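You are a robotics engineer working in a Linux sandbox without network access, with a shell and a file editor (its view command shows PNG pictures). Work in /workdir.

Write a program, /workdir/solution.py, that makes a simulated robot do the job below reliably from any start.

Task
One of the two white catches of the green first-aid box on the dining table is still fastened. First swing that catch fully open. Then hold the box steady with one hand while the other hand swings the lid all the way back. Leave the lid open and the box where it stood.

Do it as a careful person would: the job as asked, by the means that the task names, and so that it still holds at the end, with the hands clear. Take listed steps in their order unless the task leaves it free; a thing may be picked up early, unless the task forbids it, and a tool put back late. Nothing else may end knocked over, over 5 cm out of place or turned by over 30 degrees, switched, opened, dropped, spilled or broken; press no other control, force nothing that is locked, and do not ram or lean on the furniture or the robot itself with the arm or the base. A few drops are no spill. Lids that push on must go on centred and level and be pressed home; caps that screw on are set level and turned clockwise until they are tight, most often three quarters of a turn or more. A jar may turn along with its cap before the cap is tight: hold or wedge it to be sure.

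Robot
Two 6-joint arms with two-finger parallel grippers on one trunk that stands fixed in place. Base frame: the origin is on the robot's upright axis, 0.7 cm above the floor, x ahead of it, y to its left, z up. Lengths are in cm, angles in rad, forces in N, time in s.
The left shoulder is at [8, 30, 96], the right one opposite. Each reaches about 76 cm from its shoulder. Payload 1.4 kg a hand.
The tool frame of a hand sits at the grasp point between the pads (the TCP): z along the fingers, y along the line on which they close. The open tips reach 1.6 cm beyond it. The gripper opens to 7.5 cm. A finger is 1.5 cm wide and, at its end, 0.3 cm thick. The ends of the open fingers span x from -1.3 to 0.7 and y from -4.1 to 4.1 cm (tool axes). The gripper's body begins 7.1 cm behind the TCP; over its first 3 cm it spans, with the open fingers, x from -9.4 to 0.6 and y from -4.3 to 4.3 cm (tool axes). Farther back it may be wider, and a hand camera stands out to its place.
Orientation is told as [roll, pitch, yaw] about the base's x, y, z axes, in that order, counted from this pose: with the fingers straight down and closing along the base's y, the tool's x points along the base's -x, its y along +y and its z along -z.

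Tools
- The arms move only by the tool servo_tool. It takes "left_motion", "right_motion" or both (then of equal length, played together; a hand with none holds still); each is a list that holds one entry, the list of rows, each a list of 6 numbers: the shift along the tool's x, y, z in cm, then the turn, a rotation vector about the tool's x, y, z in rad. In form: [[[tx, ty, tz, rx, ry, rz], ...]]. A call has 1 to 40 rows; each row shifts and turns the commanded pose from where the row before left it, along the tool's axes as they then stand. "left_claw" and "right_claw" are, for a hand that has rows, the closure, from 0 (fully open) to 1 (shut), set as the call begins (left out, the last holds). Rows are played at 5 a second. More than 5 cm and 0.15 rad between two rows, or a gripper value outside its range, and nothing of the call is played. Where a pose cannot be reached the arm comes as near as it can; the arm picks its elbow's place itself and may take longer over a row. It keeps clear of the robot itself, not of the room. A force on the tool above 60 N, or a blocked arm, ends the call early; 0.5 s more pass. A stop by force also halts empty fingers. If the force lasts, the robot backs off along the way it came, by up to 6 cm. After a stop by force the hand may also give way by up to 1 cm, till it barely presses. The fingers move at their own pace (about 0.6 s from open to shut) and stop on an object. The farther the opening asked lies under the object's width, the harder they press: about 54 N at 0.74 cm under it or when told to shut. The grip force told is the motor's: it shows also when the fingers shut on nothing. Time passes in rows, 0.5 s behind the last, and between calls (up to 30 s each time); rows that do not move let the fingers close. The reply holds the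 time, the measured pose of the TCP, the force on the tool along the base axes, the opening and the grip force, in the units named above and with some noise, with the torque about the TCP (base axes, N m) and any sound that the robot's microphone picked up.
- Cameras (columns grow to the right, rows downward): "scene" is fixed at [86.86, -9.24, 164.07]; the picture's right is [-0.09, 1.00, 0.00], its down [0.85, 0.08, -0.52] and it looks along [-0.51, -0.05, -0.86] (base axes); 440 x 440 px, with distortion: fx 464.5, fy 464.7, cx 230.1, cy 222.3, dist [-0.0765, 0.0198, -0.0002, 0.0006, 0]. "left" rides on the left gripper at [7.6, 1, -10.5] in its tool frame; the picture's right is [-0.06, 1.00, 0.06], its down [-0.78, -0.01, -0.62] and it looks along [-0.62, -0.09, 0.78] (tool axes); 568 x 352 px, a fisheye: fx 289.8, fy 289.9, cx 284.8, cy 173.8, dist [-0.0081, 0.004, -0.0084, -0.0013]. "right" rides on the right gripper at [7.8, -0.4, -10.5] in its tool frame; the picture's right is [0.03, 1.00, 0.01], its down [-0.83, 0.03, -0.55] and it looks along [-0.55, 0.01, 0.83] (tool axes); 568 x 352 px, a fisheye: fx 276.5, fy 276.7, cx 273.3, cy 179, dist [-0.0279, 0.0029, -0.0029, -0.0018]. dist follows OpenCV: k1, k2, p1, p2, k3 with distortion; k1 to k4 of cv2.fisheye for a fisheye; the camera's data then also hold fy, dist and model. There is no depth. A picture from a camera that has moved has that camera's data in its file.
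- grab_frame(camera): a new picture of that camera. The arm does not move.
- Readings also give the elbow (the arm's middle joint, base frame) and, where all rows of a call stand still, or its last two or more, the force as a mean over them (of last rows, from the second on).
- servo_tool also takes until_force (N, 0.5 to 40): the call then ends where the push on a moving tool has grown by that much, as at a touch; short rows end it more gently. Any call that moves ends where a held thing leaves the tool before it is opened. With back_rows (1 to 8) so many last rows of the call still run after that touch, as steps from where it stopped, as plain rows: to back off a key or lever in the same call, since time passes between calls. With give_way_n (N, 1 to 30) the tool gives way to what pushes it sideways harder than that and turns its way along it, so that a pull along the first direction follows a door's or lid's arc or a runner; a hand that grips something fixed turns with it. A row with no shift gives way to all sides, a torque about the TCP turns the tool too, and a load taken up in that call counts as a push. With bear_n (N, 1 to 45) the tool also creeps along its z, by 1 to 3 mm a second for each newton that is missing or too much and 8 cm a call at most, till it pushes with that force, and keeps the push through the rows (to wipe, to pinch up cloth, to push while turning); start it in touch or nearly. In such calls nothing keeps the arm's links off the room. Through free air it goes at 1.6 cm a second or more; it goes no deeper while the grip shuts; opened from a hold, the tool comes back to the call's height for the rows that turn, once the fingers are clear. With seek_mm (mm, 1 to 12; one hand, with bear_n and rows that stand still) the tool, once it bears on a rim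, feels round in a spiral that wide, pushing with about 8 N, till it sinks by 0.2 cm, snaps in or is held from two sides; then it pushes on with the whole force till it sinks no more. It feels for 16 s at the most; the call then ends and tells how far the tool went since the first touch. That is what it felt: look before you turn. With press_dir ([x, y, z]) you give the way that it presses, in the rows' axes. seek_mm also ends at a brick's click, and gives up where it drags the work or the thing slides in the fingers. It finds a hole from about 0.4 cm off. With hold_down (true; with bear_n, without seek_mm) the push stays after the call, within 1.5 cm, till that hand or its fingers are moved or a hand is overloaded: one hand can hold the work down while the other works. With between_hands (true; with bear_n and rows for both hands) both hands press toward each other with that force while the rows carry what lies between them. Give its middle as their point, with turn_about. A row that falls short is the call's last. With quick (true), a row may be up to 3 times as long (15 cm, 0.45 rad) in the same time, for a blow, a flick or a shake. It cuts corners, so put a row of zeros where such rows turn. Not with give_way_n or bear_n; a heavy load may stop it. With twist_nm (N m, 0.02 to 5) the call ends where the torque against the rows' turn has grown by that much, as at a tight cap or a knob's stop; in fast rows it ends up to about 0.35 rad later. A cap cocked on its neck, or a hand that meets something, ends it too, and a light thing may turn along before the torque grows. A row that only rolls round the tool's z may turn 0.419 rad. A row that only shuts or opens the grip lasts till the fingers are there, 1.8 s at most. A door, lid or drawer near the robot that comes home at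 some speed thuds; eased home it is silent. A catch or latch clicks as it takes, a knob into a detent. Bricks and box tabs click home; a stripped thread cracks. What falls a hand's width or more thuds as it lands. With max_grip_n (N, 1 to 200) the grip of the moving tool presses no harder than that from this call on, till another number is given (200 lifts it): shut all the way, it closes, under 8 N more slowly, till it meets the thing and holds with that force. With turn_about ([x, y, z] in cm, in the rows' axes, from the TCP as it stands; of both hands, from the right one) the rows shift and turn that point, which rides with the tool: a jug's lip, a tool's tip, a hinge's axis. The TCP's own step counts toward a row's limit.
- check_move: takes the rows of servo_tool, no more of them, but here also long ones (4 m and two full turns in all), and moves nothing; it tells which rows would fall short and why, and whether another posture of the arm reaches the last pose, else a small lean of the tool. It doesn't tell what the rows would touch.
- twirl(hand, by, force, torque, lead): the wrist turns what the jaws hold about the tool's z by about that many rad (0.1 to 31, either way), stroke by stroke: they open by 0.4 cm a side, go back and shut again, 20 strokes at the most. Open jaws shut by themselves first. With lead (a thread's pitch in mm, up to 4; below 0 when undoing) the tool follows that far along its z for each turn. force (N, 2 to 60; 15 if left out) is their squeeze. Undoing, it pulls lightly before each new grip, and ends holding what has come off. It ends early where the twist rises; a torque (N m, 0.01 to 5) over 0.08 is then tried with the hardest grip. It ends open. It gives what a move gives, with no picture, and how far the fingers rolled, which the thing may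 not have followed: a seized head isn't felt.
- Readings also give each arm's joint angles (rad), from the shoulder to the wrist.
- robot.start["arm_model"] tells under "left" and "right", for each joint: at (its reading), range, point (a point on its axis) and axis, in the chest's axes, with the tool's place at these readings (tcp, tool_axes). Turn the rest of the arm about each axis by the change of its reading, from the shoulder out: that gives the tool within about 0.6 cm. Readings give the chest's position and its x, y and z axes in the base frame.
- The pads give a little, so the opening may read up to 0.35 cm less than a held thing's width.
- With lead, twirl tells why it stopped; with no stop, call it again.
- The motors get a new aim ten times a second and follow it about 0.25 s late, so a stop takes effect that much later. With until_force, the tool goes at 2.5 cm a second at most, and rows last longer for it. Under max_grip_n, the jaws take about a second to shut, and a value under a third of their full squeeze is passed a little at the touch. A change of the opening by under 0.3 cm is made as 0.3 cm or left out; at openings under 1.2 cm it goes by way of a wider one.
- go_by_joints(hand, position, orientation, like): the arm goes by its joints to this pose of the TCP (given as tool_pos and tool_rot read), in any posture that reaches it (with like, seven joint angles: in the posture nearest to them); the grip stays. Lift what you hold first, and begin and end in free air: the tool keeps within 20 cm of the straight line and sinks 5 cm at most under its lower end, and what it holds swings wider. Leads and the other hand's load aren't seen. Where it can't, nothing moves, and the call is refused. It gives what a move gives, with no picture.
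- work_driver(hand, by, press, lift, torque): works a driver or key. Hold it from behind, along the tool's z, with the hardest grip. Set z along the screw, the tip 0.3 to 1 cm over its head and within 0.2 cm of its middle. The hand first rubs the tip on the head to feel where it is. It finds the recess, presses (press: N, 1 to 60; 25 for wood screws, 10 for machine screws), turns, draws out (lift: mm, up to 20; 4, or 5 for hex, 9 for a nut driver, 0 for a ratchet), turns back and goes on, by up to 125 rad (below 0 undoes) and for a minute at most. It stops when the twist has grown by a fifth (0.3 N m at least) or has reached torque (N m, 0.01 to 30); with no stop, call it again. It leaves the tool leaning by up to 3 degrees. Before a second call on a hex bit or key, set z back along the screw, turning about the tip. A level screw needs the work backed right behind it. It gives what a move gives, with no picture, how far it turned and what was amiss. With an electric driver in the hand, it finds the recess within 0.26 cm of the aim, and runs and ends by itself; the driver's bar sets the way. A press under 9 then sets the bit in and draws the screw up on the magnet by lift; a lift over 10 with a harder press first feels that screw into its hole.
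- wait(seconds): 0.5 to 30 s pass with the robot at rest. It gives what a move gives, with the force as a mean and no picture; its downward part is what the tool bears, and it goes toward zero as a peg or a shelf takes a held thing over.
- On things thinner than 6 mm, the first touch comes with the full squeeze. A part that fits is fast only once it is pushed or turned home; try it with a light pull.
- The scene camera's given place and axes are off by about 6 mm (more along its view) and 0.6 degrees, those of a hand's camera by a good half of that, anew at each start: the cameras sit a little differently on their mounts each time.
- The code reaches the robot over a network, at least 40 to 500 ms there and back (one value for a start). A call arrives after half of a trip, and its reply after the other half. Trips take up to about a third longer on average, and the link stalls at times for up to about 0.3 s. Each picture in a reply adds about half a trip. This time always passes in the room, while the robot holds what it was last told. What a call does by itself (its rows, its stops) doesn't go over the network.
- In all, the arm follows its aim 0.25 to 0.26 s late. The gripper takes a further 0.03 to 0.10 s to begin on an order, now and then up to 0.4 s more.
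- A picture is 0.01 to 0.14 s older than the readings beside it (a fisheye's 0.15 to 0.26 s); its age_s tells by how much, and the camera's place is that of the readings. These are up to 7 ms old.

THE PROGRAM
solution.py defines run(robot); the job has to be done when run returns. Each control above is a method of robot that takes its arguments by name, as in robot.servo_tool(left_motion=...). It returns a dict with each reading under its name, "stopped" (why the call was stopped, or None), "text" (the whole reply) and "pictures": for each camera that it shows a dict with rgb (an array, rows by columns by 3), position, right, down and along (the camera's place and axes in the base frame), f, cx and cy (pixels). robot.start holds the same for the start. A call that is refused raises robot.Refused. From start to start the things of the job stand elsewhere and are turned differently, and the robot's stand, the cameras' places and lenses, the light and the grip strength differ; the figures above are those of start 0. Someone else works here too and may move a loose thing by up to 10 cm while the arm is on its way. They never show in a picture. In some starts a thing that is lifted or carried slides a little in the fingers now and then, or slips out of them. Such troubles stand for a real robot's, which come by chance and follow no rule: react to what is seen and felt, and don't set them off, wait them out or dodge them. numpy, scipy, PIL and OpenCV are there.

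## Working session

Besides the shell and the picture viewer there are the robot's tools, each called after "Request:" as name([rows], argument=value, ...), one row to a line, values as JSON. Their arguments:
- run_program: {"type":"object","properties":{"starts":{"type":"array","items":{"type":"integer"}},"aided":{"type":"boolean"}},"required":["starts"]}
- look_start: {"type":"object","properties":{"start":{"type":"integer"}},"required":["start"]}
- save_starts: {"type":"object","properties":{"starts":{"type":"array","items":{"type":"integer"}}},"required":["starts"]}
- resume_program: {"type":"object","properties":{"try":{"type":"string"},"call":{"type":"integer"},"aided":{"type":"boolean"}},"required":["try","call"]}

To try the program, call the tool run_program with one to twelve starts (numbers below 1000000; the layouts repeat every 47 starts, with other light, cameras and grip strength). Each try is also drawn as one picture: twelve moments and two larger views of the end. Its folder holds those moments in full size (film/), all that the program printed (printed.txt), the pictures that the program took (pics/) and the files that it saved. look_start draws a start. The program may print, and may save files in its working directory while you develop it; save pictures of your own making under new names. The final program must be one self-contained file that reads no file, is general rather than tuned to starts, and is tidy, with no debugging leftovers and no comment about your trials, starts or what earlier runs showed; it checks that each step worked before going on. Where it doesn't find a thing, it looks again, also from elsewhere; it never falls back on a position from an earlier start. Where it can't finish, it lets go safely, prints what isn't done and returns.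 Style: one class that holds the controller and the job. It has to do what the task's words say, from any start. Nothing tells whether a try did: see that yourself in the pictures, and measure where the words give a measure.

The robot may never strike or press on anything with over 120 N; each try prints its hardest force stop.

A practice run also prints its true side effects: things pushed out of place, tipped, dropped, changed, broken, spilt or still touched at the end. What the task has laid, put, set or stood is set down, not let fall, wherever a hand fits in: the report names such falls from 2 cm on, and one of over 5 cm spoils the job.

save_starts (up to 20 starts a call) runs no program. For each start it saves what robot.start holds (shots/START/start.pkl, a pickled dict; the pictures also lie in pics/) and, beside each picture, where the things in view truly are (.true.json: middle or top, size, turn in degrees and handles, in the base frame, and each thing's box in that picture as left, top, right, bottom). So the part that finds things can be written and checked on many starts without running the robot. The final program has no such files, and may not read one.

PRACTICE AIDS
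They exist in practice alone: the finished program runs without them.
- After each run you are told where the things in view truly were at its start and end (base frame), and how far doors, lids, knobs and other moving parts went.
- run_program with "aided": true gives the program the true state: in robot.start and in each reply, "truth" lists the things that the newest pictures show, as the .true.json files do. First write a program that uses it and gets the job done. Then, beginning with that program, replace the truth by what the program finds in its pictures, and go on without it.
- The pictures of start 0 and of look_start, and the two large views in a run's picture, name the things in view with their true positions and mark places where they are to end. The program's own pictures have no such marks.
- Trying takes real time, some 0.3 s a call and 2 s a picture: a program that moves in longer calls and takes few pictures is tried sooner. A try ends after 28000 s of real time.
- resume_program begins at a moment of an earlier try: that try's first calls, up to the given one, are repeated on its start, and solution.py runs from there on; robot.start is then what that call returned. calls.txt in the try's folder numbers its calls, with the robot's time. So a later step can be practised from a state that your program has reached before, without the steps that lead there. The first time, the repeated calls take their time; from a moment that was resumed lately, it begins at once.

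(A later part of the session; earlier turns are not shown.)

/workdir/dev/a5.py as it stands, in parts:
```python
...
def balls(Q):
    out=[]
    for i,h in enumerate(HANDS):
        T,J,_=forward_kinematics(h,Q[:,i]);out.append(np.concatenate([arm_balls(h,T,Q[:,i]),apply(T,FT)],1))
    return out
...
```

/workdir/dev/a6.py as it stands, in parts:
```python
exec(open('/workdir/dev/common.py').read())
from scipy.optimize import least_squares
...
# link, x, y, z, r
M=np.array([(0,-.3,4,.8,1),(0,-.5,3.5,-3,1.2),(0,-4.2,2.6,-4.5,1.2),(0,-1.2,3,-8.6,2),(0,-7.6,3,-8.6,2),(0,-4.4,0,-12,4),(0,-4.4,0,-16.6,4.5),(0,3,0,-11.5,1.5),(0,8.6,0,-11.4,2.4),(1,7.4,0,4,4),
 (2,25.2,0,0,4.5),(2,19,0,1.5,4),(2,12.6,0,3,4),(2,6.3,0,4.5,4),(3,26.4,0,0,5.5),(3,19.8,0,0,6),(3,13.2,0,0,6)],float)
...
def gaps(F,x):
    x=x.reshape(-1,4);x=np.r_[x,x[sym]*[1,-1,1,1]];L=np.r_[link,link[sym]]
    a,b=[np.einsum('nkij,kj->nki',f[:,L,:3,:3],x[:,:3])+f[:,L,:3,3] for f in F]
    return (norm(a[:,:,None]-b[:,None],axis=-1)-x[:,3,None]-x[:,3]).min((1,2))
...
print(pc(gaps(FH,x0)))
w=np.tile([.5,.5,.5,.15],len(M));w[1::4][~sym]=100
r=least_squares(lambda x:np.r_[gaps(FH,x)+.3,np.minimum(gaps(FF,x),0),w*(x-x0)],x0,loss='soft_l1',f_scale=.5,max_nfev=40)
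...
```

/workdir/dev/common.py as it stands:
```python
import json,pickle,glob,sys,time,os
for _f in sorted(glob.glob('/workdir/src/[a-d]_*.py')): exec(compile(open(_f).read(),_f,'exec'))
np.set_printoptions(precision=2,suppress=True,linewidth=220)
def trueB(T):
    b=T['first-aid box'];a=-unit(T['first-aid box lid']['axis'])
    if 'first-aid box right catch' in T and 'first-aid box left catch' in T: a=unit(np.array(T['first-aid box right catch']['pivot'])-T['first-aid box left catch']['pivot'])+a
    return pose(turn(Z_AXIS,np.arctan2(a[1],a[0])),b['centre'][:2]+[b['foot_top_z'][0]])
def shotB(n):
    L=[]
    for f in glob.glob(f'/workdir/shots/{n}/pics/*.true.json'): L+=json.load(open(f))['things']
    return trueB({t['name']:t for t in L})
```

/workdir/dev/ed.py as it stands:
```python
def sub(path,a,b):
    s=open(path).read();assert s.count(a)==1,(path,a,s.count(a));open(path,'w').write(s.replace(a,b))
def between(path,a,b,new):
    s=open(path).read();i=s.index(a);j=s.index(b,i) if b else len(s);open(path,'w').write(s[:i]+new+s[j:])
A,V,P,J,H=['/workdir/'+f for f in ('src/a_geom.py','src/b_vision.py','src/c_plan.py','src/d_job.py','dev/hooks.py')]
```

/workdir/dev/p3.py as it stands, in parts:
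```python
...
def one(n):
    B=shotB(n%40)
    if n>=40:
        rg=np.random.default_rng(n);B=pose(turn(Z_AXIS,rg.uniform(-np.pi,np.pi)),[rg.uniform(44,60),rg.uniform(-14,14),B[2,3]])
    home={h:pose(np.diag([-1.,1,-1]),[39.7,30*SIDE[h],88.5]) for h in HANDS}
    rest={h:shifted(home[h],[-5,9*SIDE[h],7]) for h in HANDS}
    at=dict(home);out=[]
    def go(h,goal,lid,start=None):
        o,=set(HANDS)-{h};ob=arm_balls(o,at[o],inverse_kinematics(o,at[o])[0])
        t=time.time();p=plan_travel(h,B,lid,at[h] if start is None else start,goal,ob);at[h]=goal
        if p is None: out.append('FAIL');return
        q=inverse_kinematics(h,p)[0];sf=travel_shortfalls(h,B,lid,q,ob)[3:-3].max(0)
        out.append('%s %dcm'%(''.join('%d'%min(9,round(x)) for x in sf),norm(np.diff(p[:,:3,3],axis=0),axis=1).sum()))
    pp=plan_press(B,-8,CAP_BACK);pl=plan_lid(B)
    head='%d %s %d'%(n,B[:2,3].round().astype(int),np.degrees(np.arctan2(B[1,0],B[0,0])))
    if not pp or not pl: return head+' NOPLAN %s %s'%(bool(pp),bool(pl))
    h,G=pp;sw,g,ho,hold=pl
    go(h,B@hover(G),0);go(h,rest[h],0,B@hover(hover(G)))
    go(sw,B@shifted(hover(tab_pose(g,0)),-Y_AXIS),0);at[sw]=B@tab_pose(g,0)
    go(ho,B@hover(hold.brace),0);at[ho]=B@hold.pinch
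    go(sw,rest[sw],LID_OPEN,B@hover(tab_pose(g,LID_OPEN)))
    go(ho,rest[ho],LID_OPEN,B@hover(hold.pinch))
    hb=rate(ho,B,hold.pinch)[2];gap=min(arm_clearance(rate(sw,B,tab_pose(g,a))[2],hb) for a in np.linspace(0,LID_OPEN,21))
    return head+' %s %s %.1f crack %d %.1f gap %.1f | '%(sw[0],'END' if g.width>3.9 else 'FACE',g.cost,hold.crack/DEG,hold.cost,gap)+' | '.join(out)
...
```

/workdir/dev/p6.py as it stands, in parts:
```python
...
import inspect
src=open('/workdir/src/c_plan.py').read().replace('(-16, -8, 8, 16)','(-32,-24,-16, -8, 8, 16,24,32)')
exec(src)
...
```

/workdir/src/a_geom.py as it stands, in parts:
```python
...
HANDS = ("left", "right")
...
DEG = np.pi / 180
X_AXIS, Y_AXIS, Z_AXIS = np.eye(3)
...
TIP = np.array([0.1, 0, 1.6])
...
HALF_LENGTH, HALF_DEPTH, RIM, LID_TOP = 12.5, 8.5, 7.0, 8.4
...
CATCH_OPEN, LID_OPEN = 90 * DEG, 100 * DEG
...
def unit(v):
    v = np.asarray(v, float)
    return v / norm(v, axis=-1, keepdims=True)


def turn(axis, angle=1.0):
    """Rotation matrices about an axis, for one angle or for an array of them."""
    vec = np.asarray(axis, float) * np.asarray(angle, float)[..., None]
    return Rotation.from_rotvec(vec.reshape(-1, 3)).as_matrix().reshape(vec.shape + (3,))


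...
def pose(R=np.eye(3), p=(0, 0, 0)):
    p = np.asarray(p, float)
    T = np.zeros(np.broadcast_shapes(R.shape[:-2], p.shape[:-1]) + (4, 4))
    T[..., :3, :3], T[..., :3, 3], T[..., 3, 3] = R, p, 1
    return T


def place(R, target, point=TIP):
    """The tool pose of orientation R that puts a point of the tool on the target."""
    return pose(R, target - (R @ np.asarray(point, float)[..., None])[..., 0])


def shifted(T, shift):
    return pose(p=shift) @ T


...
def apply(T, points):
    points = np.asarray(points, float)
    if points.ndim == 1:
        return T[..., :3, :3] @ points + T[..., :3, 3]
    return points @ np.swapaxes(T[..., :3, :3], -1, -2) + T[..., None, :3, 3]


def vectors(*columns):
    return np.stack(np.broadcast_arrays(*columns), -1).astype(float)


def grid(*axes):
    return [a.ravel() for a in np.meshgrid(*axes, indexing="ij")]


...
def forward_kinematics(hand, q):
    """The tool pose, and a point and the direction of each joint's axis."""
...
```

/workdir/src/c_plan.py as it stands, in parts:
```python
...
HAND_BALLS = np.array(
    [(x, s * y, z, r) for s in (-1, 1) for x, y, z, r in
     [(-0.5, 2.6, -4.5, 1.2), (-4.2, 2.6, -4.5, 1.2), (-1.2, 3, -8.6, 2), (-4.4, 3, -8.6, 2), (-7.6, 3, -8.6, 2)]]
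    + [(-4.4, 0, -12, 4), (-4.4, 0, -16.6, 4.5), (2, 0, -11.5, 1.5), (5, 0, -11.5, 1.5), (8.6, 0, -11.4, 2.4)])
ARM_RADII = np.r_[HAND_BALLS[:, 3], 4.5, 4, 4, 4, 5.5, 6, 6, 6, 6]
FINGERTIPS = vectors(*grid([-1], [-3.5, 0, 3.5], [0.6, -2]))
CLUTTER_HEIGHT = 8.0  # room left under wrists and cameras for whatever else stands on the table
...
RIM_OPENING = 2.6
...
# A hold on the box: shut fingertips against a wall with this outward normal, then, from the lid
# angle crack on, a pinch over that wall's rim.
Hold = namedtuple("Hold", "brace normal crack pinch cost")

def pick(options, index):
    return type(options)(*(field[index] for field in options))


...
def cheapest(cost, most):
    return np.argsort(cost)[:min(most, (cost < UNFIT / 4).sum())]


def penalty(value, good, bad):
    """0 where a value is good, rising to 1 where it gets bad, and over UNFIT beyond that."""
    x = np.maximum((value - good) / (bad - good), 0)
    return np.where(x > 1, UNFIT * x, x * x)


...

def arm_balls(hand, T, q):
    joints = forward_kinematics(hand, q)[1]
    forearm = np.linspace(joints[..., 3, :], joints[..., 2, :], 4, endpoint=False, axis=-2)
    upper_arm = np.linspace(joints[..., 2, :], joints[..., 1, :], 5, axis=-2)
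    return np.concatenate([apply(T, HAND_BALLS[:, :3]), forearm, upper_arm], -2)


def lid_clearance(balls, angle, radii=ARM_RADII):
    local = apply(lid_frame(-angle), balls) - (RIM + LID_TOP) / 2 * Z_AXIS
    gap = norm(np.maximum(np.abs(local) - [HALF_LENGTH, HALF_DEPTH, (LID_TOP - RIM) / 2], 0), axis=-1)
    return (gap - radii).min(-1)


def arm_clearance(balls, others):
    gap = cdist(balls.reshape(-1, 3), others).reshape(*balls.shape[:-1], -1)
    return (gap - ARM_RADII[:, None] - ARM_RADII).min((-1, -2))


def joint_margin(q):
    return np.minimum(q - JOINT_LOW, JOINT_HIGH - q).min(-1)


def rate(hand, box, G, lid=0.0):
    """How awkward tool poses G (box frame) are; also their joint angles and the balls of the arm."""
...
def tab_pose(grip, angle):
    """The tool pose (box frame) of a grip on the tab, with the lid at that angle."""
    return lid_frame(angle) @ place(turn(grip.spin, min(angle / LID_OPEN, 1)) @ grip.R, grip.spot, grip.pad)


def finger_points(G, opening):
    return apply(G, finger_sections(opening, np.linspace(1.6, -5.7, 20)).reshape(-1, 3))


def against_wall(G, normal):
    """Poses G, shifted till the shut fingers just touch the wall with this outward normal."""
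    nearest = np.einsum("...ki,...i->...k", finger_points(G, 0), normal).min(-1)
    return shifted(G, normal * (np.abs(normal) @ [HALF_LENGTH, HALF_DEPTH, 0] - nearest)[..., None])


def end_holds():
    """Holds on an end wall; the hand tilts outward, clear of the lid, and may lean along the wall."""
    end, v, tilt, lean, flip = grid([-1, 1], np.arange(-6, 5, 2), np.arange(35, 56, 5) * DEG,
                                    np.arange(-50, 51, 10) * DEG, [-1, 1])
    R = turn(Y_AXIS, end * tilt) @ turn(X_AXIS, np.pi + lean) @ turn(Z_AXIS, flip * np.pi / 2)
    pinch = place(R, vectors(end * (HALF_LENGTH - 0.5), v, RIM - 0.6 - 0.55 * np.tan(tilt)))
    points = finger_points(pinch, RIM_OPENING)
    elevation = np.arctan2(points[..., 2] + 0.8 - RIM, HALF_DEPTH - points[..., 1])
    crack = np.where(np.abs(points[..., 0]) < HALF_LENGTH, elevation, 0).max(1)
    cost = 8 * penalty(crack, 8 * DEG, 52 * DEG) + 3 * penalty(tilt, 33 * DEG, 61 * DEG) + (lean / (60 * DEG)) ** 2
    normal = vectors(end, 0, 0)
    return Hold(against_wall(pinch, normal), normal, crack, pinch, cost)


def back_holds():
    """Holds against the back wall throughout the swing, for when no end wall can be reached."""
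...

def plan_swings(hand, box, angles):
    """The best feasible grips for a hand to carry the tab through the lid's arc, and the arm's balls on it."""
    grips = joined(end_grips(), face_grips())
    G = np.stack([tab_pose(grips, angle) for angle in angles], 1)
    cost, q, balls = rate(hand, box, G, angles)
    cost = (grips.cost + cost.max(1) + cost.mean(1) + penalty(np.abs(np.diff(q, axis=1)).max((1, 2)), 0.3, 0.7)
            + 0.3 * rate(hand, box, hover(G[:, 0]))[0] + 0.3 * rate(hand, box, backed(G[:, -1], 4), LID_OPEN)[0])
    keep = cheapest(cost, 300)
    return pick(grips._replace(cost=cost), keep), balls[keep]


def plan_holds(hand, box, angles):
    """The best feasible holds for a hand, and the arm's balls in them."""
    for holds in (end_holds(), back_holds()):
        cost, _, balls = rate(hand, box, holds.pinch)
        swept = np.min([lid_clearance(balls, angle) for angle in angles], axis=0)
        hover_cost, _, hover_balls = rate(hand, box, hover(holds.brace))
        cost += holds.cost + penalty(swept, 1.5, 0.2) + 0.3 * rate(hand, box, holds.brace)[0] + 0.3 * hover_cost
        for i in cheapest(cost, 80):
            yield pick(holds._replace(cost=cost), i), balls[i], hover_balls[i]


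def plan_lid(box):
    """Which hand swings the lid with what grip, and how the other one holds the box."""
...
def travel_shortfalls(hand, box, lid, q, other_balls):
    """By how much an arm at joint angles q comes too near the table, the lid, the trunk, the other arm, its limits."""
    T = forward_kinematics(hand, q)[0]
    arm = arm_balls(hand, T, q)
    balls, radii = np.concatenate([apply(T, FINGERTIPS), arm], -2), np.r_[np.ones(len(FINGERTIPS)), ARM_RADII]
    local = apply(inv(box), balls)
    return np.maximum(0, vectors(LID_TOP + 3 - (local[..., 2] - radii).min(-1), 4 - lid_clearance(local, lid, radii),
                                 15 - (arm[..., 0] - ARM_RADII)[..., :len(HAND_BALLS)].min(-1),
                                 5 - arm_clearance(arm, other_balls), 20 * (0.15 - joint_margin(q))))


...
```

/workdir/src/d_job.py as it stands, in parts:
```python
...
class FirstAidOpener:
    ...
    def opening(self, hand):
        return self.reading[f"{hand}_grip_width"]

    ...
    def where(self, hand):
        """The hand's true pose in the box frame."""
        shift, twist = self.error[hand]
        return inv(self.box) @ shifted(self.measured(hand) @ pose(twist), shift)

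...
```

```bash
cd /workdir && sed -i 's/+f\[:,L,:3,3\]/+f[:,L][...,:3,3]/' dev/a6.py && python3 dev/a6.py
```

```text
[-3.5 -2.1 -0.9  0.3  1.4  2.3  2.8  3.7  4.1]
[[  0.   -0.    3.8   0.6   0.8]
 [  0.    0.7   5.8  -5.3   0.6]
 [  0.   -4.1   4.8  -3.5   0.7]
 [  0.   -1.2   4.5  -7.9   0.7]
 [  0.   -8.1   5.6  -6.1   1.1]
 [  0.   -3.9   0.  -14.2   2.5]
 [  0.   -4.4   0.  -16.7   3.6]
 [  0.    4.6   0.  -11.9   0.2]
 [  0.    9.7   0.  -12.4   1. ]
 [  1.    6.9   0.    6.3   3.9]
 [  2.   25.6   0.   -0.3   5.1]
 [  2.   20.5  -0.    1.2   4.7]
 [  2.   14.    0.    2.6   3.7]
 [  2.    4.4   0.    4.    6.8]
 [  3.   26.7  -0.    1.5   6.6]
 [  3.   19.5   0.   -0.7   4.8]
 [  3.   10.6  -0.    0.1   3.9]]
[-1.8 -1.1 -0.5 -0.2  0.1  0.4  0.6  1.   1.5] [-1.3 -0.4  0.1  0.4  0.8  1.1  1.4  1.9  2.8]
```

```bash
cd /workdir && python3 - <<'EOF'
s=open('dev/a6.py').read()
s=s.replace(s[s.index("M=np.array"):s.index("link=M")],"""M=np.array([(0,-.3,4,.8,1),(0,-1,5,-4.5,1.5),(0,-5,5,-5,1.5),(0,-1.2,3,-8.6,2),(0,-4.4,3,-8.6,2),(0,-7.6,3,-8.6,2),(0,-4.4,0,-12,4),(0,-4.4,0,-16.6,4.5),(0,3,0,-11.5,1.5),(0,8.6,0,-11.4,2.4),(1,7,0,6,4),
 (2,25.2,0,0,4.5),(2,20,0,1.5,4),(2,15,0,2.5,3.5),(2,10,0,3.5,3.5),(2,4.5,0,4.5,6),(3,26.4,0,0,5.5),(3,19.8,0,0,5),(3,13.2,0,0,5)],float)
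""").replace("w[1::4][~sym]=100","w[1::4][~sym]=100;w[:40]=100")
exec(s)
EOF
```

```text
[-4.3 -2.4 -1.2 -0.3  0.4  1.1  1.5  2.3  3.5]
[[  0.   -0.3   4.    0.8   1. ]
 [  0.   -1.    5.   -4.5   1.5]
 [  0.   -5.    5.   -5.    1.5]
 [  0.   -1.2   3.   -8.6   2. ]
 [  0.   -4.4   3.   -8.6   2. ]
 [  0.   -7.6   3.   -8.6   2. ]
 [  0.   -4.4   0.  -12.    4. ]
 [  0.   -4.4   0.  -16.6   4.5]
 [  0.    3.   -0.  -11.5   1.5]
 [  0.    8.6  -0.  -11.4   2.3]
 [  1.    6.4  -0.    6.1   3.7]
 [  2.   24.8   0.   -0.3   4.9]
 [  2.   20.1   0.    0.9   4.6]
 [  2.   14.7  -0.    2.4   3.4]
 [  2.   10.   -0.    3.5   2.2]
 [  2.    3.8   0.    3.5   7.3]
 [  3.   26.3   0.    0.    5.6]
 [  3.   19.8  -0.   -0.6   5. ]
 [  3.   13.2   0.    0.    4.4]]
[-4.3 -2.3 -1.2 -0.4  0.1  0.6  0.9  1.9  2.5] [-3.9 -2.6 -1.4 -0.   0.6  1.2  1.6  2.4  3.2]
```

```bash
cd /workdir && ls runs/022_start13/film; python3 -c "
from PIL import Image
import glob
f=sorted(glob.glob('runs/022_start15/film/*'));print(f,Image.open(f[0]).size)"
```

```text
00_0s.png
01_26s.png
02_70s.png
03_100s.png
04_135s.png
05_172s.png
06_209s.png
07_278s.png
08_336s.png
09_365s.png
10_395s.png
11_424s.png
['runs/022_start15/film/00_0s.png', 'runs/022_start15/film/01_9s.png', 'runs/022_start15/film/02_31s.png', 'runs/022_start15/film/03_51s.png', 'runs/022_start15/film/04_70s.png', 'runs/022_start15/film/05_86s.png', 'runs/022_start15/film/06_109s.png', 'runs/022_start15/film/07_124s.png', 'runs/022_start15/film/08_135s.png', 'runs/022_start15/film/09_149s.png', 'runs/022_start15/film/10_175s.png', 'runs/022_start15/film/11_191s.png'] (640, 400)
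```

```bash
cd /workdir && cp -r src src_bak025 && python3 - <<'EOF'
exec(open('dev/ed.py').read())
sub(P,"""ARM_RADII = np.r_[HAND_BALLS[:, 3], 4.5, 4, 4, 4, 5.5, 6, 6, 6, 6]
""","""# Balls that cover the arm: the joint at which their link begins, how far along the link and out from it, radius.
LINK_BALLS = np.array([(3, 6.4, 6, 3.8), (2, 25, 0, 5), (2, 20, 1, 4.6), (2, 15, 2.4, 3.6), (2, 10, 3.5, 3.6),
                       (2, 4, 3.5, 7), (1, 26.4, 0, 5.6), (1, 20, 0, 5), (1, 13, 0, 5), (1, 5, 0, 6)])
ARM_RADII = np.r_[HAND_BALLS[:, 3], LINK_BALLS[:, 3]]
""")
between(P,"def arm_balls","def lid_clearance",'''def arm_balls(hand, T, q):
    _, joints, axes = forward_kinematics(hand, q)
    link = LINK_BALLS[:, 0].astype(int)
    along = unit(joints[..., link + 1, :] - joints[..., link, :])
    links = joints[..., link, :] + LINK_BALLS[:, 1:2] * along + LINK_BALLS[:, 2:3] * np.cross(along, axes[..., link, :])
    return np.concatenate([apply(T, HAND_BALLS[:, :3]), links], -2)


''')
between(P,"def arm_clearance","def joint_margin",'''def arm_clearance(balls, others, radii=ARM_RADII):
    gap = cdist(balls.reshape(-1, 3), others).reshape(*balls.shape[:-1], -1)
    return (gap - radii[:, None] - ARM_RADII).min((-1, -2))


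''')
sub(P,"5 - arm_clearance(arm, other_balls)","5 - arm_clearance(balls, other_balls, radii)")
EOF
cat > dev/p1.py <<'EOF'
exec(open('/workdir/dev/common.py').read())
from multiprocessing import Pool
def one(n):
    B=shotB(n);t=time.time();r=plan_lid(B)
    o='%d %s %d '%(n,B[:2,3].round().astype(int),np.degrees(np.arctan2(B[1,0],B[0,0])))
    if not r: return o+'NONE'
    sw,g,ho,h=r
    hb=rate(ho,B,h.pinch)[2];G=np.array([cdist(rate(sw,B,tab_pose(g,a))[2],hb)-ARM_RADII-ARM_RADII[:,None] for a in np.linspace(0,LID_OPEN,21)])
    o+='%s %s z%s spin%s %.1f hold%s crack %.0f %.1f gap %.1f %s'%(sw[0],'END' if g.width>3.9 else 'FACE%d'%round(-np.arcsin(g.R[2,2])/DEG),g.R[:,2].round(1)+0,(g.spin/DEG).round().astype(int),g.cost,apply(h.pinch,TIP)[:2].round().astype(int),h.crack/DEG,h.cost,G.min(),np.array(np.unravel_index(G.argmin(),G.shape)))
    return ' '.join(o.split()).replace('[ ','[').replace(' ]',']').replace('0.','.')
with Pool(2) as P:
    for l in P.imap(one,list(map(int,sys.argv[1:])) or range(40)): print(l)
EOF
sed -i "s/.replace('0.','.')//" dev/p1.py; time python3 dev/p1.py
```

```text
0 [50 -13] -20 r END z[0. 0.6 -0.8] spin[120 0 0] 3.0 hold[-12 -6] crack 14 1.3 gap 9.4 [20 23 15]
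1 [51 0] -177 l END z[0. 0.6 -0.8] spin[140 0 0] 4.0 hold[12 -6] crack 14 1.2 gap 10.1 [0 1 1]
2 [50 -1] 172 r END z[-0.1 -0.6 -0.8] spin[52 0 0] 4.2 hold[12 -6] crack 13 1.0 gap 7.6 [0 7 5]
3 [46 2] -111 l END z[0. 0.6 -0.8] spin[120 0 0] 3.1 hold[12 -6] crack 13 1.0 gap 10.0 [0 1 5]
4 [49 11] -168 l END z[0. 0.5 -0.8] spin[130 0 0] 3.4 hold[12 -4] crack 16 1.5 gap 9.0 [20 23 15]
5 [47 -2] 158 r END z[-0.1 -0.5 -0.8] spin[40 0 0] 2.0 hold[12 -6] crack 12 0.9 gap 7.7 [0 7 0]
6 [55 10] -34 r END z[0. 0.6 -0.8] spin[150 0 0] 6.4 hold[-12 -6] crack 12 0.9 gap 9.6 [0 7 6]
7 [48 2] 148 r END z[-0.1 -0.6 -0.8] spin[44 0 0] 5.0 hold[12 -6] crack 12 0.9 gap 7.6 [0 7 0]
8 [55 5] 84 l END z[-0.1 -0.6 -0.8] spin[48 0 0] 7.5 hold[-12 -2] crack 15 1.4 gap 11.1 [0 2 6]
9 [57 -12] 45 r FACE25 z[0.9 0.2 -0.4] spin[13 -22 39] 2.2 hold[-10 10] crack 100 17.8 gap 4.9 [20 14 16]
10 [51 -2] 63 r FACE25 z[0.9 0.2 -0.4] spin[3 -9 20] 2.1 hold[12 0] crack 34 6.5 gap 13.8 [20 9 20]
11 [54 -2] -27 r END z[0. 0.6 -0.8] spin[140 0 0] 4.1 hold[-12 -6] crack 12 0.9 gap 9.5 [0 7 6]
12 [59 1] 52 r FACE30 z[0.9 0. -0.5] spin[3 -15 20] 3.7 hold[10 10] crack 100 20.0 gap 12.7 [20 9 20]
13 [55 -2] -178 l END z[0. 0.6 -0.8] spin[150 0 0] 6.4 hold[12 -4] crack 12 1.3 gap 8.4 [20 20 15]
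14 [47 2] 34 l END z[0. -0.6 -0.8] spin[50 0 0] 2.4 hold[-12 -6] crack 12 0.9 gap 9.0 [0 2 5]
15 [47 10] 167 l FACE25 z[-0.5 0.8 -0.4] spin[35 20 0] 3.4 hold[12 2] crack 39 5.5 gap 3.8 [15 14 16]
16 [48 7] 118 l FACE25 z[-0.9 0.2 -0.4] spin[3 9 -20] 1.8 hold[-12 -2] crack 27 5.4 gap 14.9 [20 4 20]
17 [57 -2] -113 l END z[0. 0.6 -0.8] spin[150 0 0] 5.1 hold[12 -6] crack 13 1.0 gap 10.2 [0 1 5]
18 [58 -5] 168 r END z[-0.3 -0.6 -0.8] spin[44 0 0] 8.4 hold[12 -6] crack 11 1.2 gap 6.8 [0 17 15]
19 [51 11] 151 l FACE25 z[-0.7 0.6 -0.4] spin[19 16 -20] 2.6 hold[10 10] crack 100 18.3 gap 7.5 [20 14 15]
20 [53 2] 70 l END z[-0.1 -0.6 -0.8] spin[52 0 0] 8.1 hold[-12 -6] crack 12 0.9 gap 10.2 [0 2 5]
21 [55 10] 42 l END z[0.1 -0.6 -0.8] spin[44 0 0] 4.4 hold[-12 -6] crack 12 0.9 gap 7.6 [0 2 5]
22 [53 8] -179 l FACE25 z[-0.2 0.9 -0.4] spin[35 20 38] 3.0 hold[12 -2] crack 12 2.4 gap 6.8 [9 14 15]
23 [54 3] 41 r FACE45 z[0.7 0. -0.7] spin[21 -57 36] 6.4 hold[-12 2] crack 23 4.0 gap 3.7 [7 14 8]
24 [51 10] -84 l END z[0. 0.6 -0.8] spin[120 0 0] 3.3 hold[12 -6] crack 13 1.0 gap 10.0 [0 1 5]
25 [53 7] 53 l END z[0. -0.6 -0.8] spin[50 0 0] 5.0 hold[-12 -6] crack 12 0.9 gap 8.9 [0 2 5]
26 [54 -5] 130 r END z[0. -0.6 -0.8] spin[50 0 0] 6.5 hold[12 -6] crack 12 0.9 gap 8.9 [0 7 0]
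27 [60 -12] -59 r END z[0. 0.6 -0.8] spin[140 0 0] 4.1 hold[-12 -6] crack 13 1.0 gap 10.0 [0 6 0]
28 [57 -4] 43 r FACE25 z[0.9 0.2 -0.4] spin[13 -22 39] 2.4 hold[-10 10] crack 100 17.8 gap 5.5 [19 14 15]
29 [54 -7] 26 r FACE25 z[0.7 0.6 -0.4] spin[16 -19 0] 1.3 hold[-12 2] crack 28 3.4 gap 3.3 [6 14 9]
30 [56 -5] -57 r END z[0. 0.6 -0.8] spin[140 0 0] 4.0 hold[-12 -6] crack 13 1.0 gap 10.0 [0 6 0]
31 [44 0] -28 r END z[0. 0.6 -0.8] spin[120 0 0] 3.0 hold[-12 0] crack 27 3.0 gap 13.2 [0 6 0]
32 [52 14] 88 l END z[0. -0.6 -0.8] spin[60 0 0] 2.4 hold[-12 -2] crack 15 1.4 gap 9.9 [0 2 6]
33 [51 5] 84 l END z[0. -0.6 -0.8] spin[70 0 0] 4.4 hold[-12 -6] crack 14 1.0 gap 8.9 [0 2 5]
34 [48 10] 56 l END z[0. -0.5 -0.8] spin[60 0 0] 1.5 hold[-12 -6] crack 12 0.9 gap 9.0 [0 2 5]
35 [52 -7] -157 l END z[0. 0.6 -0.8] spin[150 0 0] 4.9 hold[12 -6] crack 12 1.0 gap 9.5 [0 2 1]
36 [56 3] -143 l END z[0. 0.6 -0.8] spin[140 0 0] 4.4 hold[12 -6] crack 12 0.9 gap 9.5 [0 2 1]
37 [46 5] 46 l END z[0. -0.5 -0.8] spin[60 0 0] 1.5 hold[-12 -6] crack 12 0.9 gap 9.0 [0 2 5]
38 [55 -11] 148 r END z[-0.1 -0.6 -0.8] spin[44 0 0] 4.3 hold[12 -6] crack 12 0.9 gap 7.6 [0 7 0]
39 [44 6] 22 l END z[0. -0.5 -0.9] spin[50 0 0] 1.1 hold[-12 -6] crack 12 1.1 gap 9.1 [0 2 5]
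real	0m16.346s
user	0m26.770s
sys	0m4.588s
```

```bash
cd /workdir && python3 - <<'EOF'
exec(open('dev/ed.py').read())
between(P,"def end_holds","def plan_swings",'''def wall_holds(end, rim, opening, cost):
    """Holds with these poses on the rim of an end wall, each with its brace and the lid angle that it needs."""
    points = finger_points(rim, opening)
    elevation = np.arctan2(points[..., 2] + 0.8 - RIM, HALF_DEPTH - points[..., 1])
    crack = np.where(np.abs(points[..., 0]) < HALF_LENGTH, elevation, 0).max(1)
    normal = vectors(end, 0, 0)
    nearest = (finger_points(rim, 0)[..., 0] * end[:, None]).min(1)
    brace = shifted(rim, vectors(end * (HALF_LENGTH - nearest), 0, RIM - 1.2 - apply(rim, TIP)[:, 2]))
    return Hold(brace, normal, crack, rim, np.full(len(rim), opening), cost + 8 * penalty(crack, 8 * DEG, 52 * DEG))


def pinching_holds():
    """The fingers pinch the wall; the hand tilts outward, clear of the lid, and may lean along the wall."""
    end, v, tilt, lean, flip = grid([-1, 1], np.arange(-6, 5, 2), np.arange(35, 56, 5) * DEG,
                                    np.arange(-50, 51, 10) * DEG, [-1, 1])
    R = turn(Y_AXIS, end * tilt) @ turn(X_AXIS, np.pi + lean) @ turn(Z_AXIS, flip * np.pi / 2)
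    rim = place(R, vectors(end * (HALF_LENGTH - 0.5), v, RIM - 0.6 - 0.55 * np.tan(tilt)))
    return wall_holds(end, rim, RIM_OPENING, 3 * penalty(tilt, 33 * DEG, 61 * DEG) + (lean / (60 * DEG)) ** 2)


def pressing_holds():
    """The shut fingers lie across the wall's rim and press the box down on the table, where a pinch is out of reach."""
    end, v, tilt, lean, roll = grid([-1, 1], np.arange(-6, 5, 2), np.arange(35, 76, 10) * DEG,
                                    np.arange(-60, 61, 10) * DEG, np.arange(0, 360, 20) * DEG)
    R = turn(Y_AXIS, end * tilt) @ turn(X_AXIS, np.pi + lean) @ turn(Z_AXIS, roll)
    points = finger_points(place(R, np.zeros(3)), 0)
    outward = points[..., 0] * end[:, None]
    on_rim, beyond = (np.where(outward > distance, points[..., 2], 9).min(1) for distance in (0.8, 1.8))
    rim = place(R, vectors(end * (HALF_LENGTH - 1.0), v, RIM - on_rim))
    return wall_holds(end, rim, 0, 4 + 3 * penalty(np.abs(beyond - on_rim), 0.2, 0.7) + (lean / (60 * DEG)) ** 2)


''')
between(P,"def against_wall","def wall_holds","")
sub(P,"""# angle crack on, a pinch over that wall's rim.
Hold = namedtuple("Hold", "brace normal crack pinch cost")""","""# angle crack on, the fingers over that wall's rim with this opening.
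Hold = namedtuple("Hold", "brace normal crack rim opening cost")""")
sub(P,"(end_holds(), back_holds())","(pinching_holds(), pressing_holds())")
sub(P,"holds.pinch","holds.rim")
for f in ('dev/p1.py','dev/p3.py',H):
    s=open(f).read().replace('h.pinch','h.rim').replace('hold.pinch','hold.rim').replace('].pinch','].rim');open(f,'w').write(s)
sub('dev/p1.py',"    return ' '.join(o.split())","    if h.opening==0: o+=' PIN z%s x%s'%(h.rim[:3,2].round(1),h.rim[:3,0].round(1))\n    return ' '.join(o.split())")
EOF
time python3 dev/p1.py 9 10 12 15 16 19 22 23 28 29 31 18 20 8
```

```text
9 [ 57 -12] 45 NONE
10 [51 -2] 63 r FACE25 z[0.9 0.2 -0.4] spin[3 -9 20] 2.1 hold[12 0] crack 34 6.6 gap 13.8 [20 9 20]
12 [59  1] 52 NONE
15 [47 10] 167 l FACE25 z[-0.5 0.8 -0.4] spin[35 20 0] 3.4 hold[12 2] crack 39 5.5 gap 3.8 [15 14 16]
16 [48 7] 118 l FACE25 z[-0.9 0.2 -0.4] spin[3 9 -20] 1.8 hold[-12 -2] crack 27 5.4 gap 14.9 [20 4 20]
19 [51 11] 151 l FACE25 z[-0.7 0.6 -0.4] spin[31 26 -19] 2.8 hold[12 0] crack 27 7.1 gap 6.8 [20 14 17] PIN z[-0.5 -0.6 -0.5] x[-0.7 0.7 -0.]
22 [53 8] -179 l FACE25 z[-0.2 0.9 -0.4] spin[35 20 38] 3.0 hold[12 -2] crack 12 2.4 gap 6.8 [9 14 15]
23 [54 3] 41 r FACE30 z[0.8 0.4 -0.5] spin[22 -39 0] 3.5 hold[-12 2] crack 27 6.5 gap 3.6 [7 14 9] PIN z[0.7 -0.5 -0.5] x[0.5 0.9 -0.1]
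28 [57 -4] 43 r FACE25 z[0.9 0.3 -0.4] spin[20 -35 19] 3.0 hold[-12 2] crack 36 8.6 gap 4.1 [20 14 16] PIN z[0.5 -0.6 -0.5] x[0.7 0.7 -0.]
29 [54 -7] 26 r FACE25 z[0.7 0.6 -0.4] spin[16 -19 0] 1.3 hold[-12 2] crack 28 3.4 gap 3.3 [6 14 9]
31 [44 0] -28 r END z[0. 0.6 -0.8] spin[120 0 0] 3.0 hold[-12 0] crack 27 3.0 gap 13.2 [0 6 0]
18 [58 -5] 168 r END z[-0.3 -0.6 -0.8] spin[44 0 0] 8.4 hold[12 -6] crack 11 1.2 gap 6.8 [0 17 15]
20 [53 2] 70 l END z[-0.1 -0.6 -0.8] spin[52 0 0] 8.1 hold[-12 -6] crack 12 0.9 gap 10.2 [0 2 5]
8 [55 5] 84 l END z[-0.1 -0.6 -0.8] spin[48 0 0] 7.5 hold[-12 -2] crack 15 1.4 gap 11.1 [0 2 6]
real	0m9.648s
user	0m16.023s
sys	0m2.529s
```

```bash
cd /workdir && cat > dev/p7.py <<'EOF'
exec(open('/workdir/dev/common.py').read())
src=open('/workdir/src/c_plan.py').read().replace('np.arange(35, 76, 10) * DEG','np.arange(5, 76, 10) * DEG').replace('0.2, 0.7) + (lean','0.2, 1.1) + (lean').replace('cheapest(cost, 80)','cheapest(cost, 1500)')
exec(src)
from multiprocessing import Pool
def one(n):
    box=shotB(n);angles = np.linspace(0, LID_OPEN, 11);best={}
    for sw, ho in itertools.permutations(HANDS):
        grips, swing_balls = plan_swings(sw, box, angles)
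        for hold, hold_balls, hover_balls in plan_holds(ho, box, angles) if len(swing_balls) else ():
            gap = np.c_[arm_clearance(swing_balls[:, ::2], hold_balls), arm_clearance(swing_balls[:, 0], hover_balls)]
            cost = hold.cost + grips.cost + 4 * penalty(gap.min(1), 8, 3.5)
            for i in cheapest(cost,1):
                k=(sw,hold.normal[0],hold.opening)
                if cost[i]<best.get(k,(1e9,))[0]: best[k]=cost[i],pick(grips,i),hold,gap[i].min()
    o=[]
    for k,(c,g,h,gap) in best.items():
        p=finger_points(h.rim,0);out=np.abs(p[:,0])-abs(apply(h.rim,TIP)[0]);sl=p[out>1.8,2].min()-p[out>.8,2].min()
        o.append(' '.join(('%d %s %s %.1f | g %s %.1f spin%s hold%s crack %.0f %.1f gap %.1f z%s x%s slope %.2f'%(n,k[0][0],'PINCH' if k[2] else 'PIN',c,g.R[:,2].round(1),g.cost,(g.spin/DEG).round(),apply(h.rim,TIP)[:2].round(),h.crack/DEG,h.cost,gap,h.rim[:3,2].round(1),h.rim[:3,0].round(1),sl)).split()))
    return '\n'.join(o)
with Pool(2) as P:
    for l in P.imap(one,map(int,sys.argv[1:])): print(l)
EOF
time python3 dev/p7.py 9 12 15 19 23 28 29 10 16
```

```text
15 l PINCH 12.3 | g [-0.5 0.8 -0.4] 3.4 spin[35. 20. 0.] hold[12. 2.] crack 39 5.5 gap 3.8 z[-0.6 -0.2 -0.8] x[-0.1 1. -0.1] slope 0.75
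19 l PIN 10.8 | g [-0.7 0.6 -0.4] 2.8 spin[ 31. 26. -19.] hold[12. 0.] crack 27 7.0 gap 5.6 z[-0.5 -0.6 -0.5] x[-0.7 0.7 -0. ] slope 0.33
23 r PINCH 14.1 | g [ 0.7 0. -0.7] 6.4 spin[ 21. -57. 36.] hold[-12. 2.] crack 23 4.0 gap 3.7 z[ 0.8 -0.3 -0.5] x[ 0.3 0.9 -0.2] slope 0.44
23 r PIN 13.7 | g [ 0.8 0.4 -0.5] 3.5 spin[ 22. -39. 0.] hold[-12. 2.] crack 27 6.3 gap 3.6 z[ 0.7 -0.5 -0.5] x[ 0.5 0.9 -0.1] slope 0.37
28 r PIN 15.1 | g [ 0.9 0.3 -0.4] 3.0 spin[ 20. -35. 19.] hold[-12. 2.] crack 36 8.5 gap 3.7 z[ 0.5 -0.6 -0.5] x[ 0.7 0.7 -0. ] slope 0.33
29 r PINCH 8.7 | g [ 0.7 0.6 -0.4] 1.3 spin[ 16. -19. 0.] hold[-12. 2.] crack 28 3.4 gap 3.5 z[ 0.7 -0.3 -0.6] x[ 0.3 0.9 -0.2] slope 0.53
29 r PIN 9.2 | g [ 0.7 0.6 -0.4] 1.3 spin[ 16. -19. 0.] hold[-12. 0.] crack 20 5.5 gap 4.5 z[ 0.7 -0.5 -0.5] x[ 0.5 0.9 -0.1] slope 0.37
10 r PINCH 8.7 | g [ 0.9 0.2 -0.4] 2.1 spin[ 3. -9. 20.] hold[12. 0.] crack 34 6.6 gap 13.8 z[-0.6 -0.5 -0.6] x[-0.4 0.9 -0.4] slope 0.71
10 r PIN 8.8 | g [ 0.9 0.2 -0.4] 2.1 spin[ 3. -9. 20.] hold[12. 2.] crack 27 6.7 gap 15.2 z[-0.7 -0.5 -0.5] x[-0.5 0.9 -0.1] slope 0.37
16 l PINCH 7.2 | g [-0.9 0.2 -0.4] 1.8 spin[ 3. 9. -20.] hold[-12. -2.] crack 27 5.4 gap 14.9 z[ 0.6 -0.5 -0.6] x[ 0.4 0.9 -0.4] slope 0.71
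16 l PIN 7.5 | g [-0.9 0.2 -0.4] 1.8 spin[ 3. 9. -20.] hold[-12. 0.] crack 20 5.7 gap 16.3 z[ 0.7 -0.5 -0.5] x[ 0.5 0.9 -0.1] slope 0.37
real	0m6.745s
user	0m10.019s
sys	0m2.309s
```

```bash
cd /workdir && cat > dev/p8.py <<'EOF'
exec(open('/workdir/dev/common.py').read())
from multiprocessing import Pool
def one(a):
    n,dx,dy,dr=a;B=shotB(n);B=shifted(B@pose(turn(Z_AXIS,dr*DEG)),[dx,dy,0]);r=plan_lid(B)
    if not r: return '%s -'%(a[1:],)
    sw,g,ho,h=r;hb=rate(ho,B,h.rim)[2];gap=min(arm_clearance(rate(sw,B,tab_pose(g,x))[2],hb) for x in np.linspace(0,LID_OPEN,21))
    return '%s %s%s %s c%.0f crack%.0f gap%.1f'%(a[1:],sw[0],'E' if g.width>3.9 else 'F','pinch' if h.opening else 'pin',g.cost+h.cost,h.crack/DEG,gap)
with Pool(2) as P:
    for n in map(int,sys.argv[1:]):
        print(n,' | '.join(P.map(one,[(n,*d) for d in [(-2,1.3,0),(-3.5,2,0),(-6,3.5,0),(-4,0,0),(0,4,0),(0,0,-10),(0,0,10),(0,0,-20),(0,0,20)]])).replace(', ',','))
EOF
time python3 dev/p8.py 9 12 28 23
```

```text
9 (-2,1.3,0) - | (-3.5,2,0) - | (-6,3.5,0) - | (-4,0,0) - | (0,4,0) - | (0,0,-10) rF pin c12 crack36 gap3.7 | (0,0,10) - | (0,0,-20) rF pin c8 crack27 gap4.7 | (0,0,20) rE pin c13 crack27 gap10.2
12 (-2,1.3,0) - | (-3.5,2,0) - | (-6,3.5,0) lE pinch c7 crack12 gap8.9 | (-4,0,0) - | (0,4,0) - | (0,0,-10) rF pin c13 crack36 gap4.1 | (0,0,10) - | (0,0,-20) rF pin c9 crack27 gap3.7 | (0,0,20) -
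28 (-2,1.3,0) rF pin c11 crack36 gap3.9 | (-3.5,2,0) rF pin c12 crack36 gap5.0 | (-6,3.5,0) lE pinch c9 crack12 gap7.5 | (-4,0,0) rF pin c11 crack36 gap3.6 | (0,4,0) rF pin c12 crack36 gap4.1 | (0,0,-10) rF pin c9 crack27 gap3.7 | (0,0,10) - | (0,0,-20) rF pinch c6 crack23 gap4.1 | (0,0,20) rF pin c15 crack27 gap16.9
23 (-2,1.3,0) lE pinch c6 crack12 gap8.9 | (-3.5,2,0) lE pinch c5 crack12 gap9.0 | (-6,3.5,0) lE pinch c3 crack12 gap9.0 | (-4,0,0) lE pinch c5 crack12 gap7.6 | (0,4,0) lE pinch c7 crack12 gap7.6 | (0,0,-10) lE pinch c9 crack12 gap7.5 | (0,0,10) - | (0,0,-20) lE pinch c8 crack12 gap7.5 | (0,0,20) rF pin c11 crack27 gap13.5
real	0m21.569s
user	0m35.135s
sys	0m5.183s
```

```bash
cd /workdir && grep -n "carry_lid\|pinch_wall\|slipped" runs/022_start13/log.txt | head -20; dev/L 022_start13 92 125 | grep -v PLAN | cut -c1-200
```

```text
91:carry_lid left 0
124:carry_lid left 0.25162298112402404 right
134:pinch_wall right
150:carry_lid left 1.7802358370342162
158:!! carry_lid the lid's tab has slipped out of the fingers
159:!! open_lid the lid's tab has slipped out of the fingers
 94 164.4 r [15.79 -5.7 10.61] dq [-4 -4 -5 2 0 -4] F [1 0 1] w 0.0 40N lid[-0.0] box [-0.3 -0.1 0.] -1 0
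 95 166.4 r [13.74 -5.78 5.21] dq [-6 -3 -12 -5 -10 -5] F [-4 -3 1] w 0.0 41N lid[-0.0] box [-0.3 -0.1 0.] -1 0
 96 167.4 r [13.59 -6. 5.45] dq [-9 -23 -6 -4 -14 -6] F [-1 -2 -1] w 0.0 40N lid[-0.0] box [-0.3 -0.1 0.] -1 0
 97 168.4 r [13.63 -5.78 5.32] dq [-6 -25 -4 6 -3 -2] F [1 3 -2] w 0.0 40N lid[-0.0] box [-0.3 -0.1 0.] -1 0
 98 169.4 r [13.54 -6. 5.83] dq [1 -26 -10 9 0 3] F [1 -1 0] w 0.0 40N lid[-0.0] box [-0.3 -0.1 0.] -1 0
 LOC 26 r 0.88 80 tip [13.49 -6.04 5.78] jump [-0.05 -0.03 -0.05] err [-1.3 0.4 -1.1] [1.6 -0.4 -1.9] 
 100 170.9 r [12.7 -6.03 5.67] dq [-5 2 -15 0 -5 -6] F [-2 -4 2] w 0.0 40N lid[-0.0] box [-0.3 -0.1 0.] -1 0
 101 171.9 r [12.61 -6.04 5.76] dq [-7 -4 -19 11 -5 -4] F [-2 -2 1] w 0.0 40N lid[-0.0] box [-0.3 -0.1 0.] -1 0
 LOC 27 r 0.89 77 tip [12.79 -6.25 5.79] jump [0.17 -0.22 0.02] err [-1.5 0.7 -1.] [1.6 -0.6 -2.] 
 LOC 28 l 0.74 236 tip [-0.01 -9.18 6.94] jump [0.09 -0.01 -0.02] err [-1. 1.2 -1.2] [-0.3 -0.5 -1.4] 
carry_lid left 0.25162298112402404 right
 104 179.0 l [-0.17 -9.26 9.81] dq [-2 -37 -5 2 -58 15] F [2 0 -4] w 4.0 9N lid[8.8] box [-0.3 -0.2 0.] -1 0
 104 179.0 r [12.8 -6.16 5.38] dq [-10 1 -17 2 -4 -6] F [-3 -3 1] w 0.0 40N lid[8.8] box [-0.3 -0.2 0.] -1 0
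 TRK 29 True 0.86 [-0.35 -0.12] -0.6 lid 8.8
 106 182.2 l [0.02 -8.41 11.98] dq [-2 -31 -2 -4 -50 2] F [6 -1 -1] w 4.0 10N lid[16.0] box [-0.3 -0.4 0.] -1 0
 106 182.2 r [12.84 -6.09 5.25] dq [-10 8 -18 1 0 -7] F [-3 -3 2] w 0.0 40N lid[16.0] box [-0.3 -0.4 0.] -1 0
 TRK 30 True 0.92 [-0.38 -0.33] -0.7 lid 16.2
 108 184.2 l [0.11 -8.06 11.86] dq [2 -5 1 -1 -3 -9] F [1 0 0] w 4.0 10N lid[15.4] box [-0.3 -0.4 0.] -1 0
 108 184.2 r [12.88 -5.86 5.25] dq [-7 5 -14 0 1 -4] F [-2 -2 2] w 0.0 40N lid[15.4] box [-0.3 -0.4 0.] -1 0
 TRK 31 True 0.91 [-0.39 -0.36] -0.5 lid 15.6
pinch_wall right
 110 185.8 r [14.1 -5.76 6.31] dq [0 -26 2 6 7 5] F [2 3 -1] w 0.0 40N lid[15.4] box [-0.4 -0.4 0.] -1 0
 111 187.9 r [14.05 -5.71 6.27] dq [2 -27 3 3 10 5] F [0 0 0] w 2.6 0N lid[15.4] box [-0.4 -0.4 0.] -1 0
 LOC 32 r 0.88 91 tip [13.92 -5.57 6.37] jump [-0.13 0.14 0.1] err [-1.3 0.5 -0.9] [1.6 -0.8 -1.8] [90. 90. 15.7]
 113 189.5 r [12.28 -5.81 5.36] dq [-6 3 -18 -1 -8 -8] F [-2 -3 1] w 2.6 0N lid[15.5] box [-0.4 -0.4 0.] -1 0
 114 190.8 r [12.13 -5.98 5.56] dq [-7 -15 -18 3 -7 -6] F [-1 -1 -1] w 2.6 0N lid[15.5] box [-0.4 -0.4 0.] -1 0
 115 191.8 r [11.9 -6.11 5.69] dq [-6 -21 -12 0 0 -3] F [-1 -2 -2] w 2.6 0N lid[15.4] box [-0.4 -0.4 0.] -1 0
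 116 192.8 r [12.24 -5.79 5.54] dq [-4 -22 -8 11 0 -4] F [2 4 -2] w 2.6 0N lid[15.4] box [-0.4 -0.4 0.] -1 0
 LOC 33 r 0.89 83 tip [12.28 -5.83 5.5] jump [0.05 -0.04 -0.04] err [-1.4 0.6 -1.] [1.5 -0.8 -1.7] [90. 90. 15.7]
 118 194.0 r [12.2 -5.79 5.72] dq [-4 -19 -16 6 -3 -2] F [2 4 -1] w 2.6 0N lid[15.4] box [-0.4 -0.4 0.] -1 0
 119 195.0 r [11.95 -6.05 6.03] dq [-6 -7 -16 -2 -3 -1] F [-1 -2 0] w 2.6 0N lid[15.4] box [-0.4 -0.4 0.] -1 0
 120 196.0 r [11.86 -6.06 5.98] dq [-5 0 -16 15 -7 -1] F [-1 -1 1] w 2.6 0N lid[15.4] box [-0.4 -0.4 0.] -1 0
 121 197.0 r [12.12 -5.94 5.8] dq [-4 6 -16 10 -9 7] F [-2 -3 2] w 2.6 0N lid[15.5] box [-0.4 -0.4 0.] -1 0
 LOC 34 r 0.89 78 tip [12.12 -5.97 5.86] jump [0. -0.03 0.06] err [-1.4 0.6 -0.9] [1.6 -0.7 -1.7] [90. 90. 15.7]
 123 199.3 r [12.1 -6. 5.83] dq [-4 2 -8 2 -8 1] F [0 0 1] w 1.55 7N lid[15.5] box [-0.4 -0.4 0.] -1 0
 124 200.5 r [12.1 -6. 5.83] dq [-4 2 -8 2 -8 1] F [-1 1 2] w 1.55 7N lid[15.5] box [-0.4 -0.4 0.] -1 0
carry_lid left 1.7802358370342162
 125 208.9 l [0.04 -6.06 16.66] dq [9 -30 1 -49 -56 22] F [0 2 -1] w 4.0 9N lid[31.3] box [-0.4 -0.5 0.] 0 0
 TRK 35 True 0.88 [-0.51 -0.52] -0.0 lid 31.8
```

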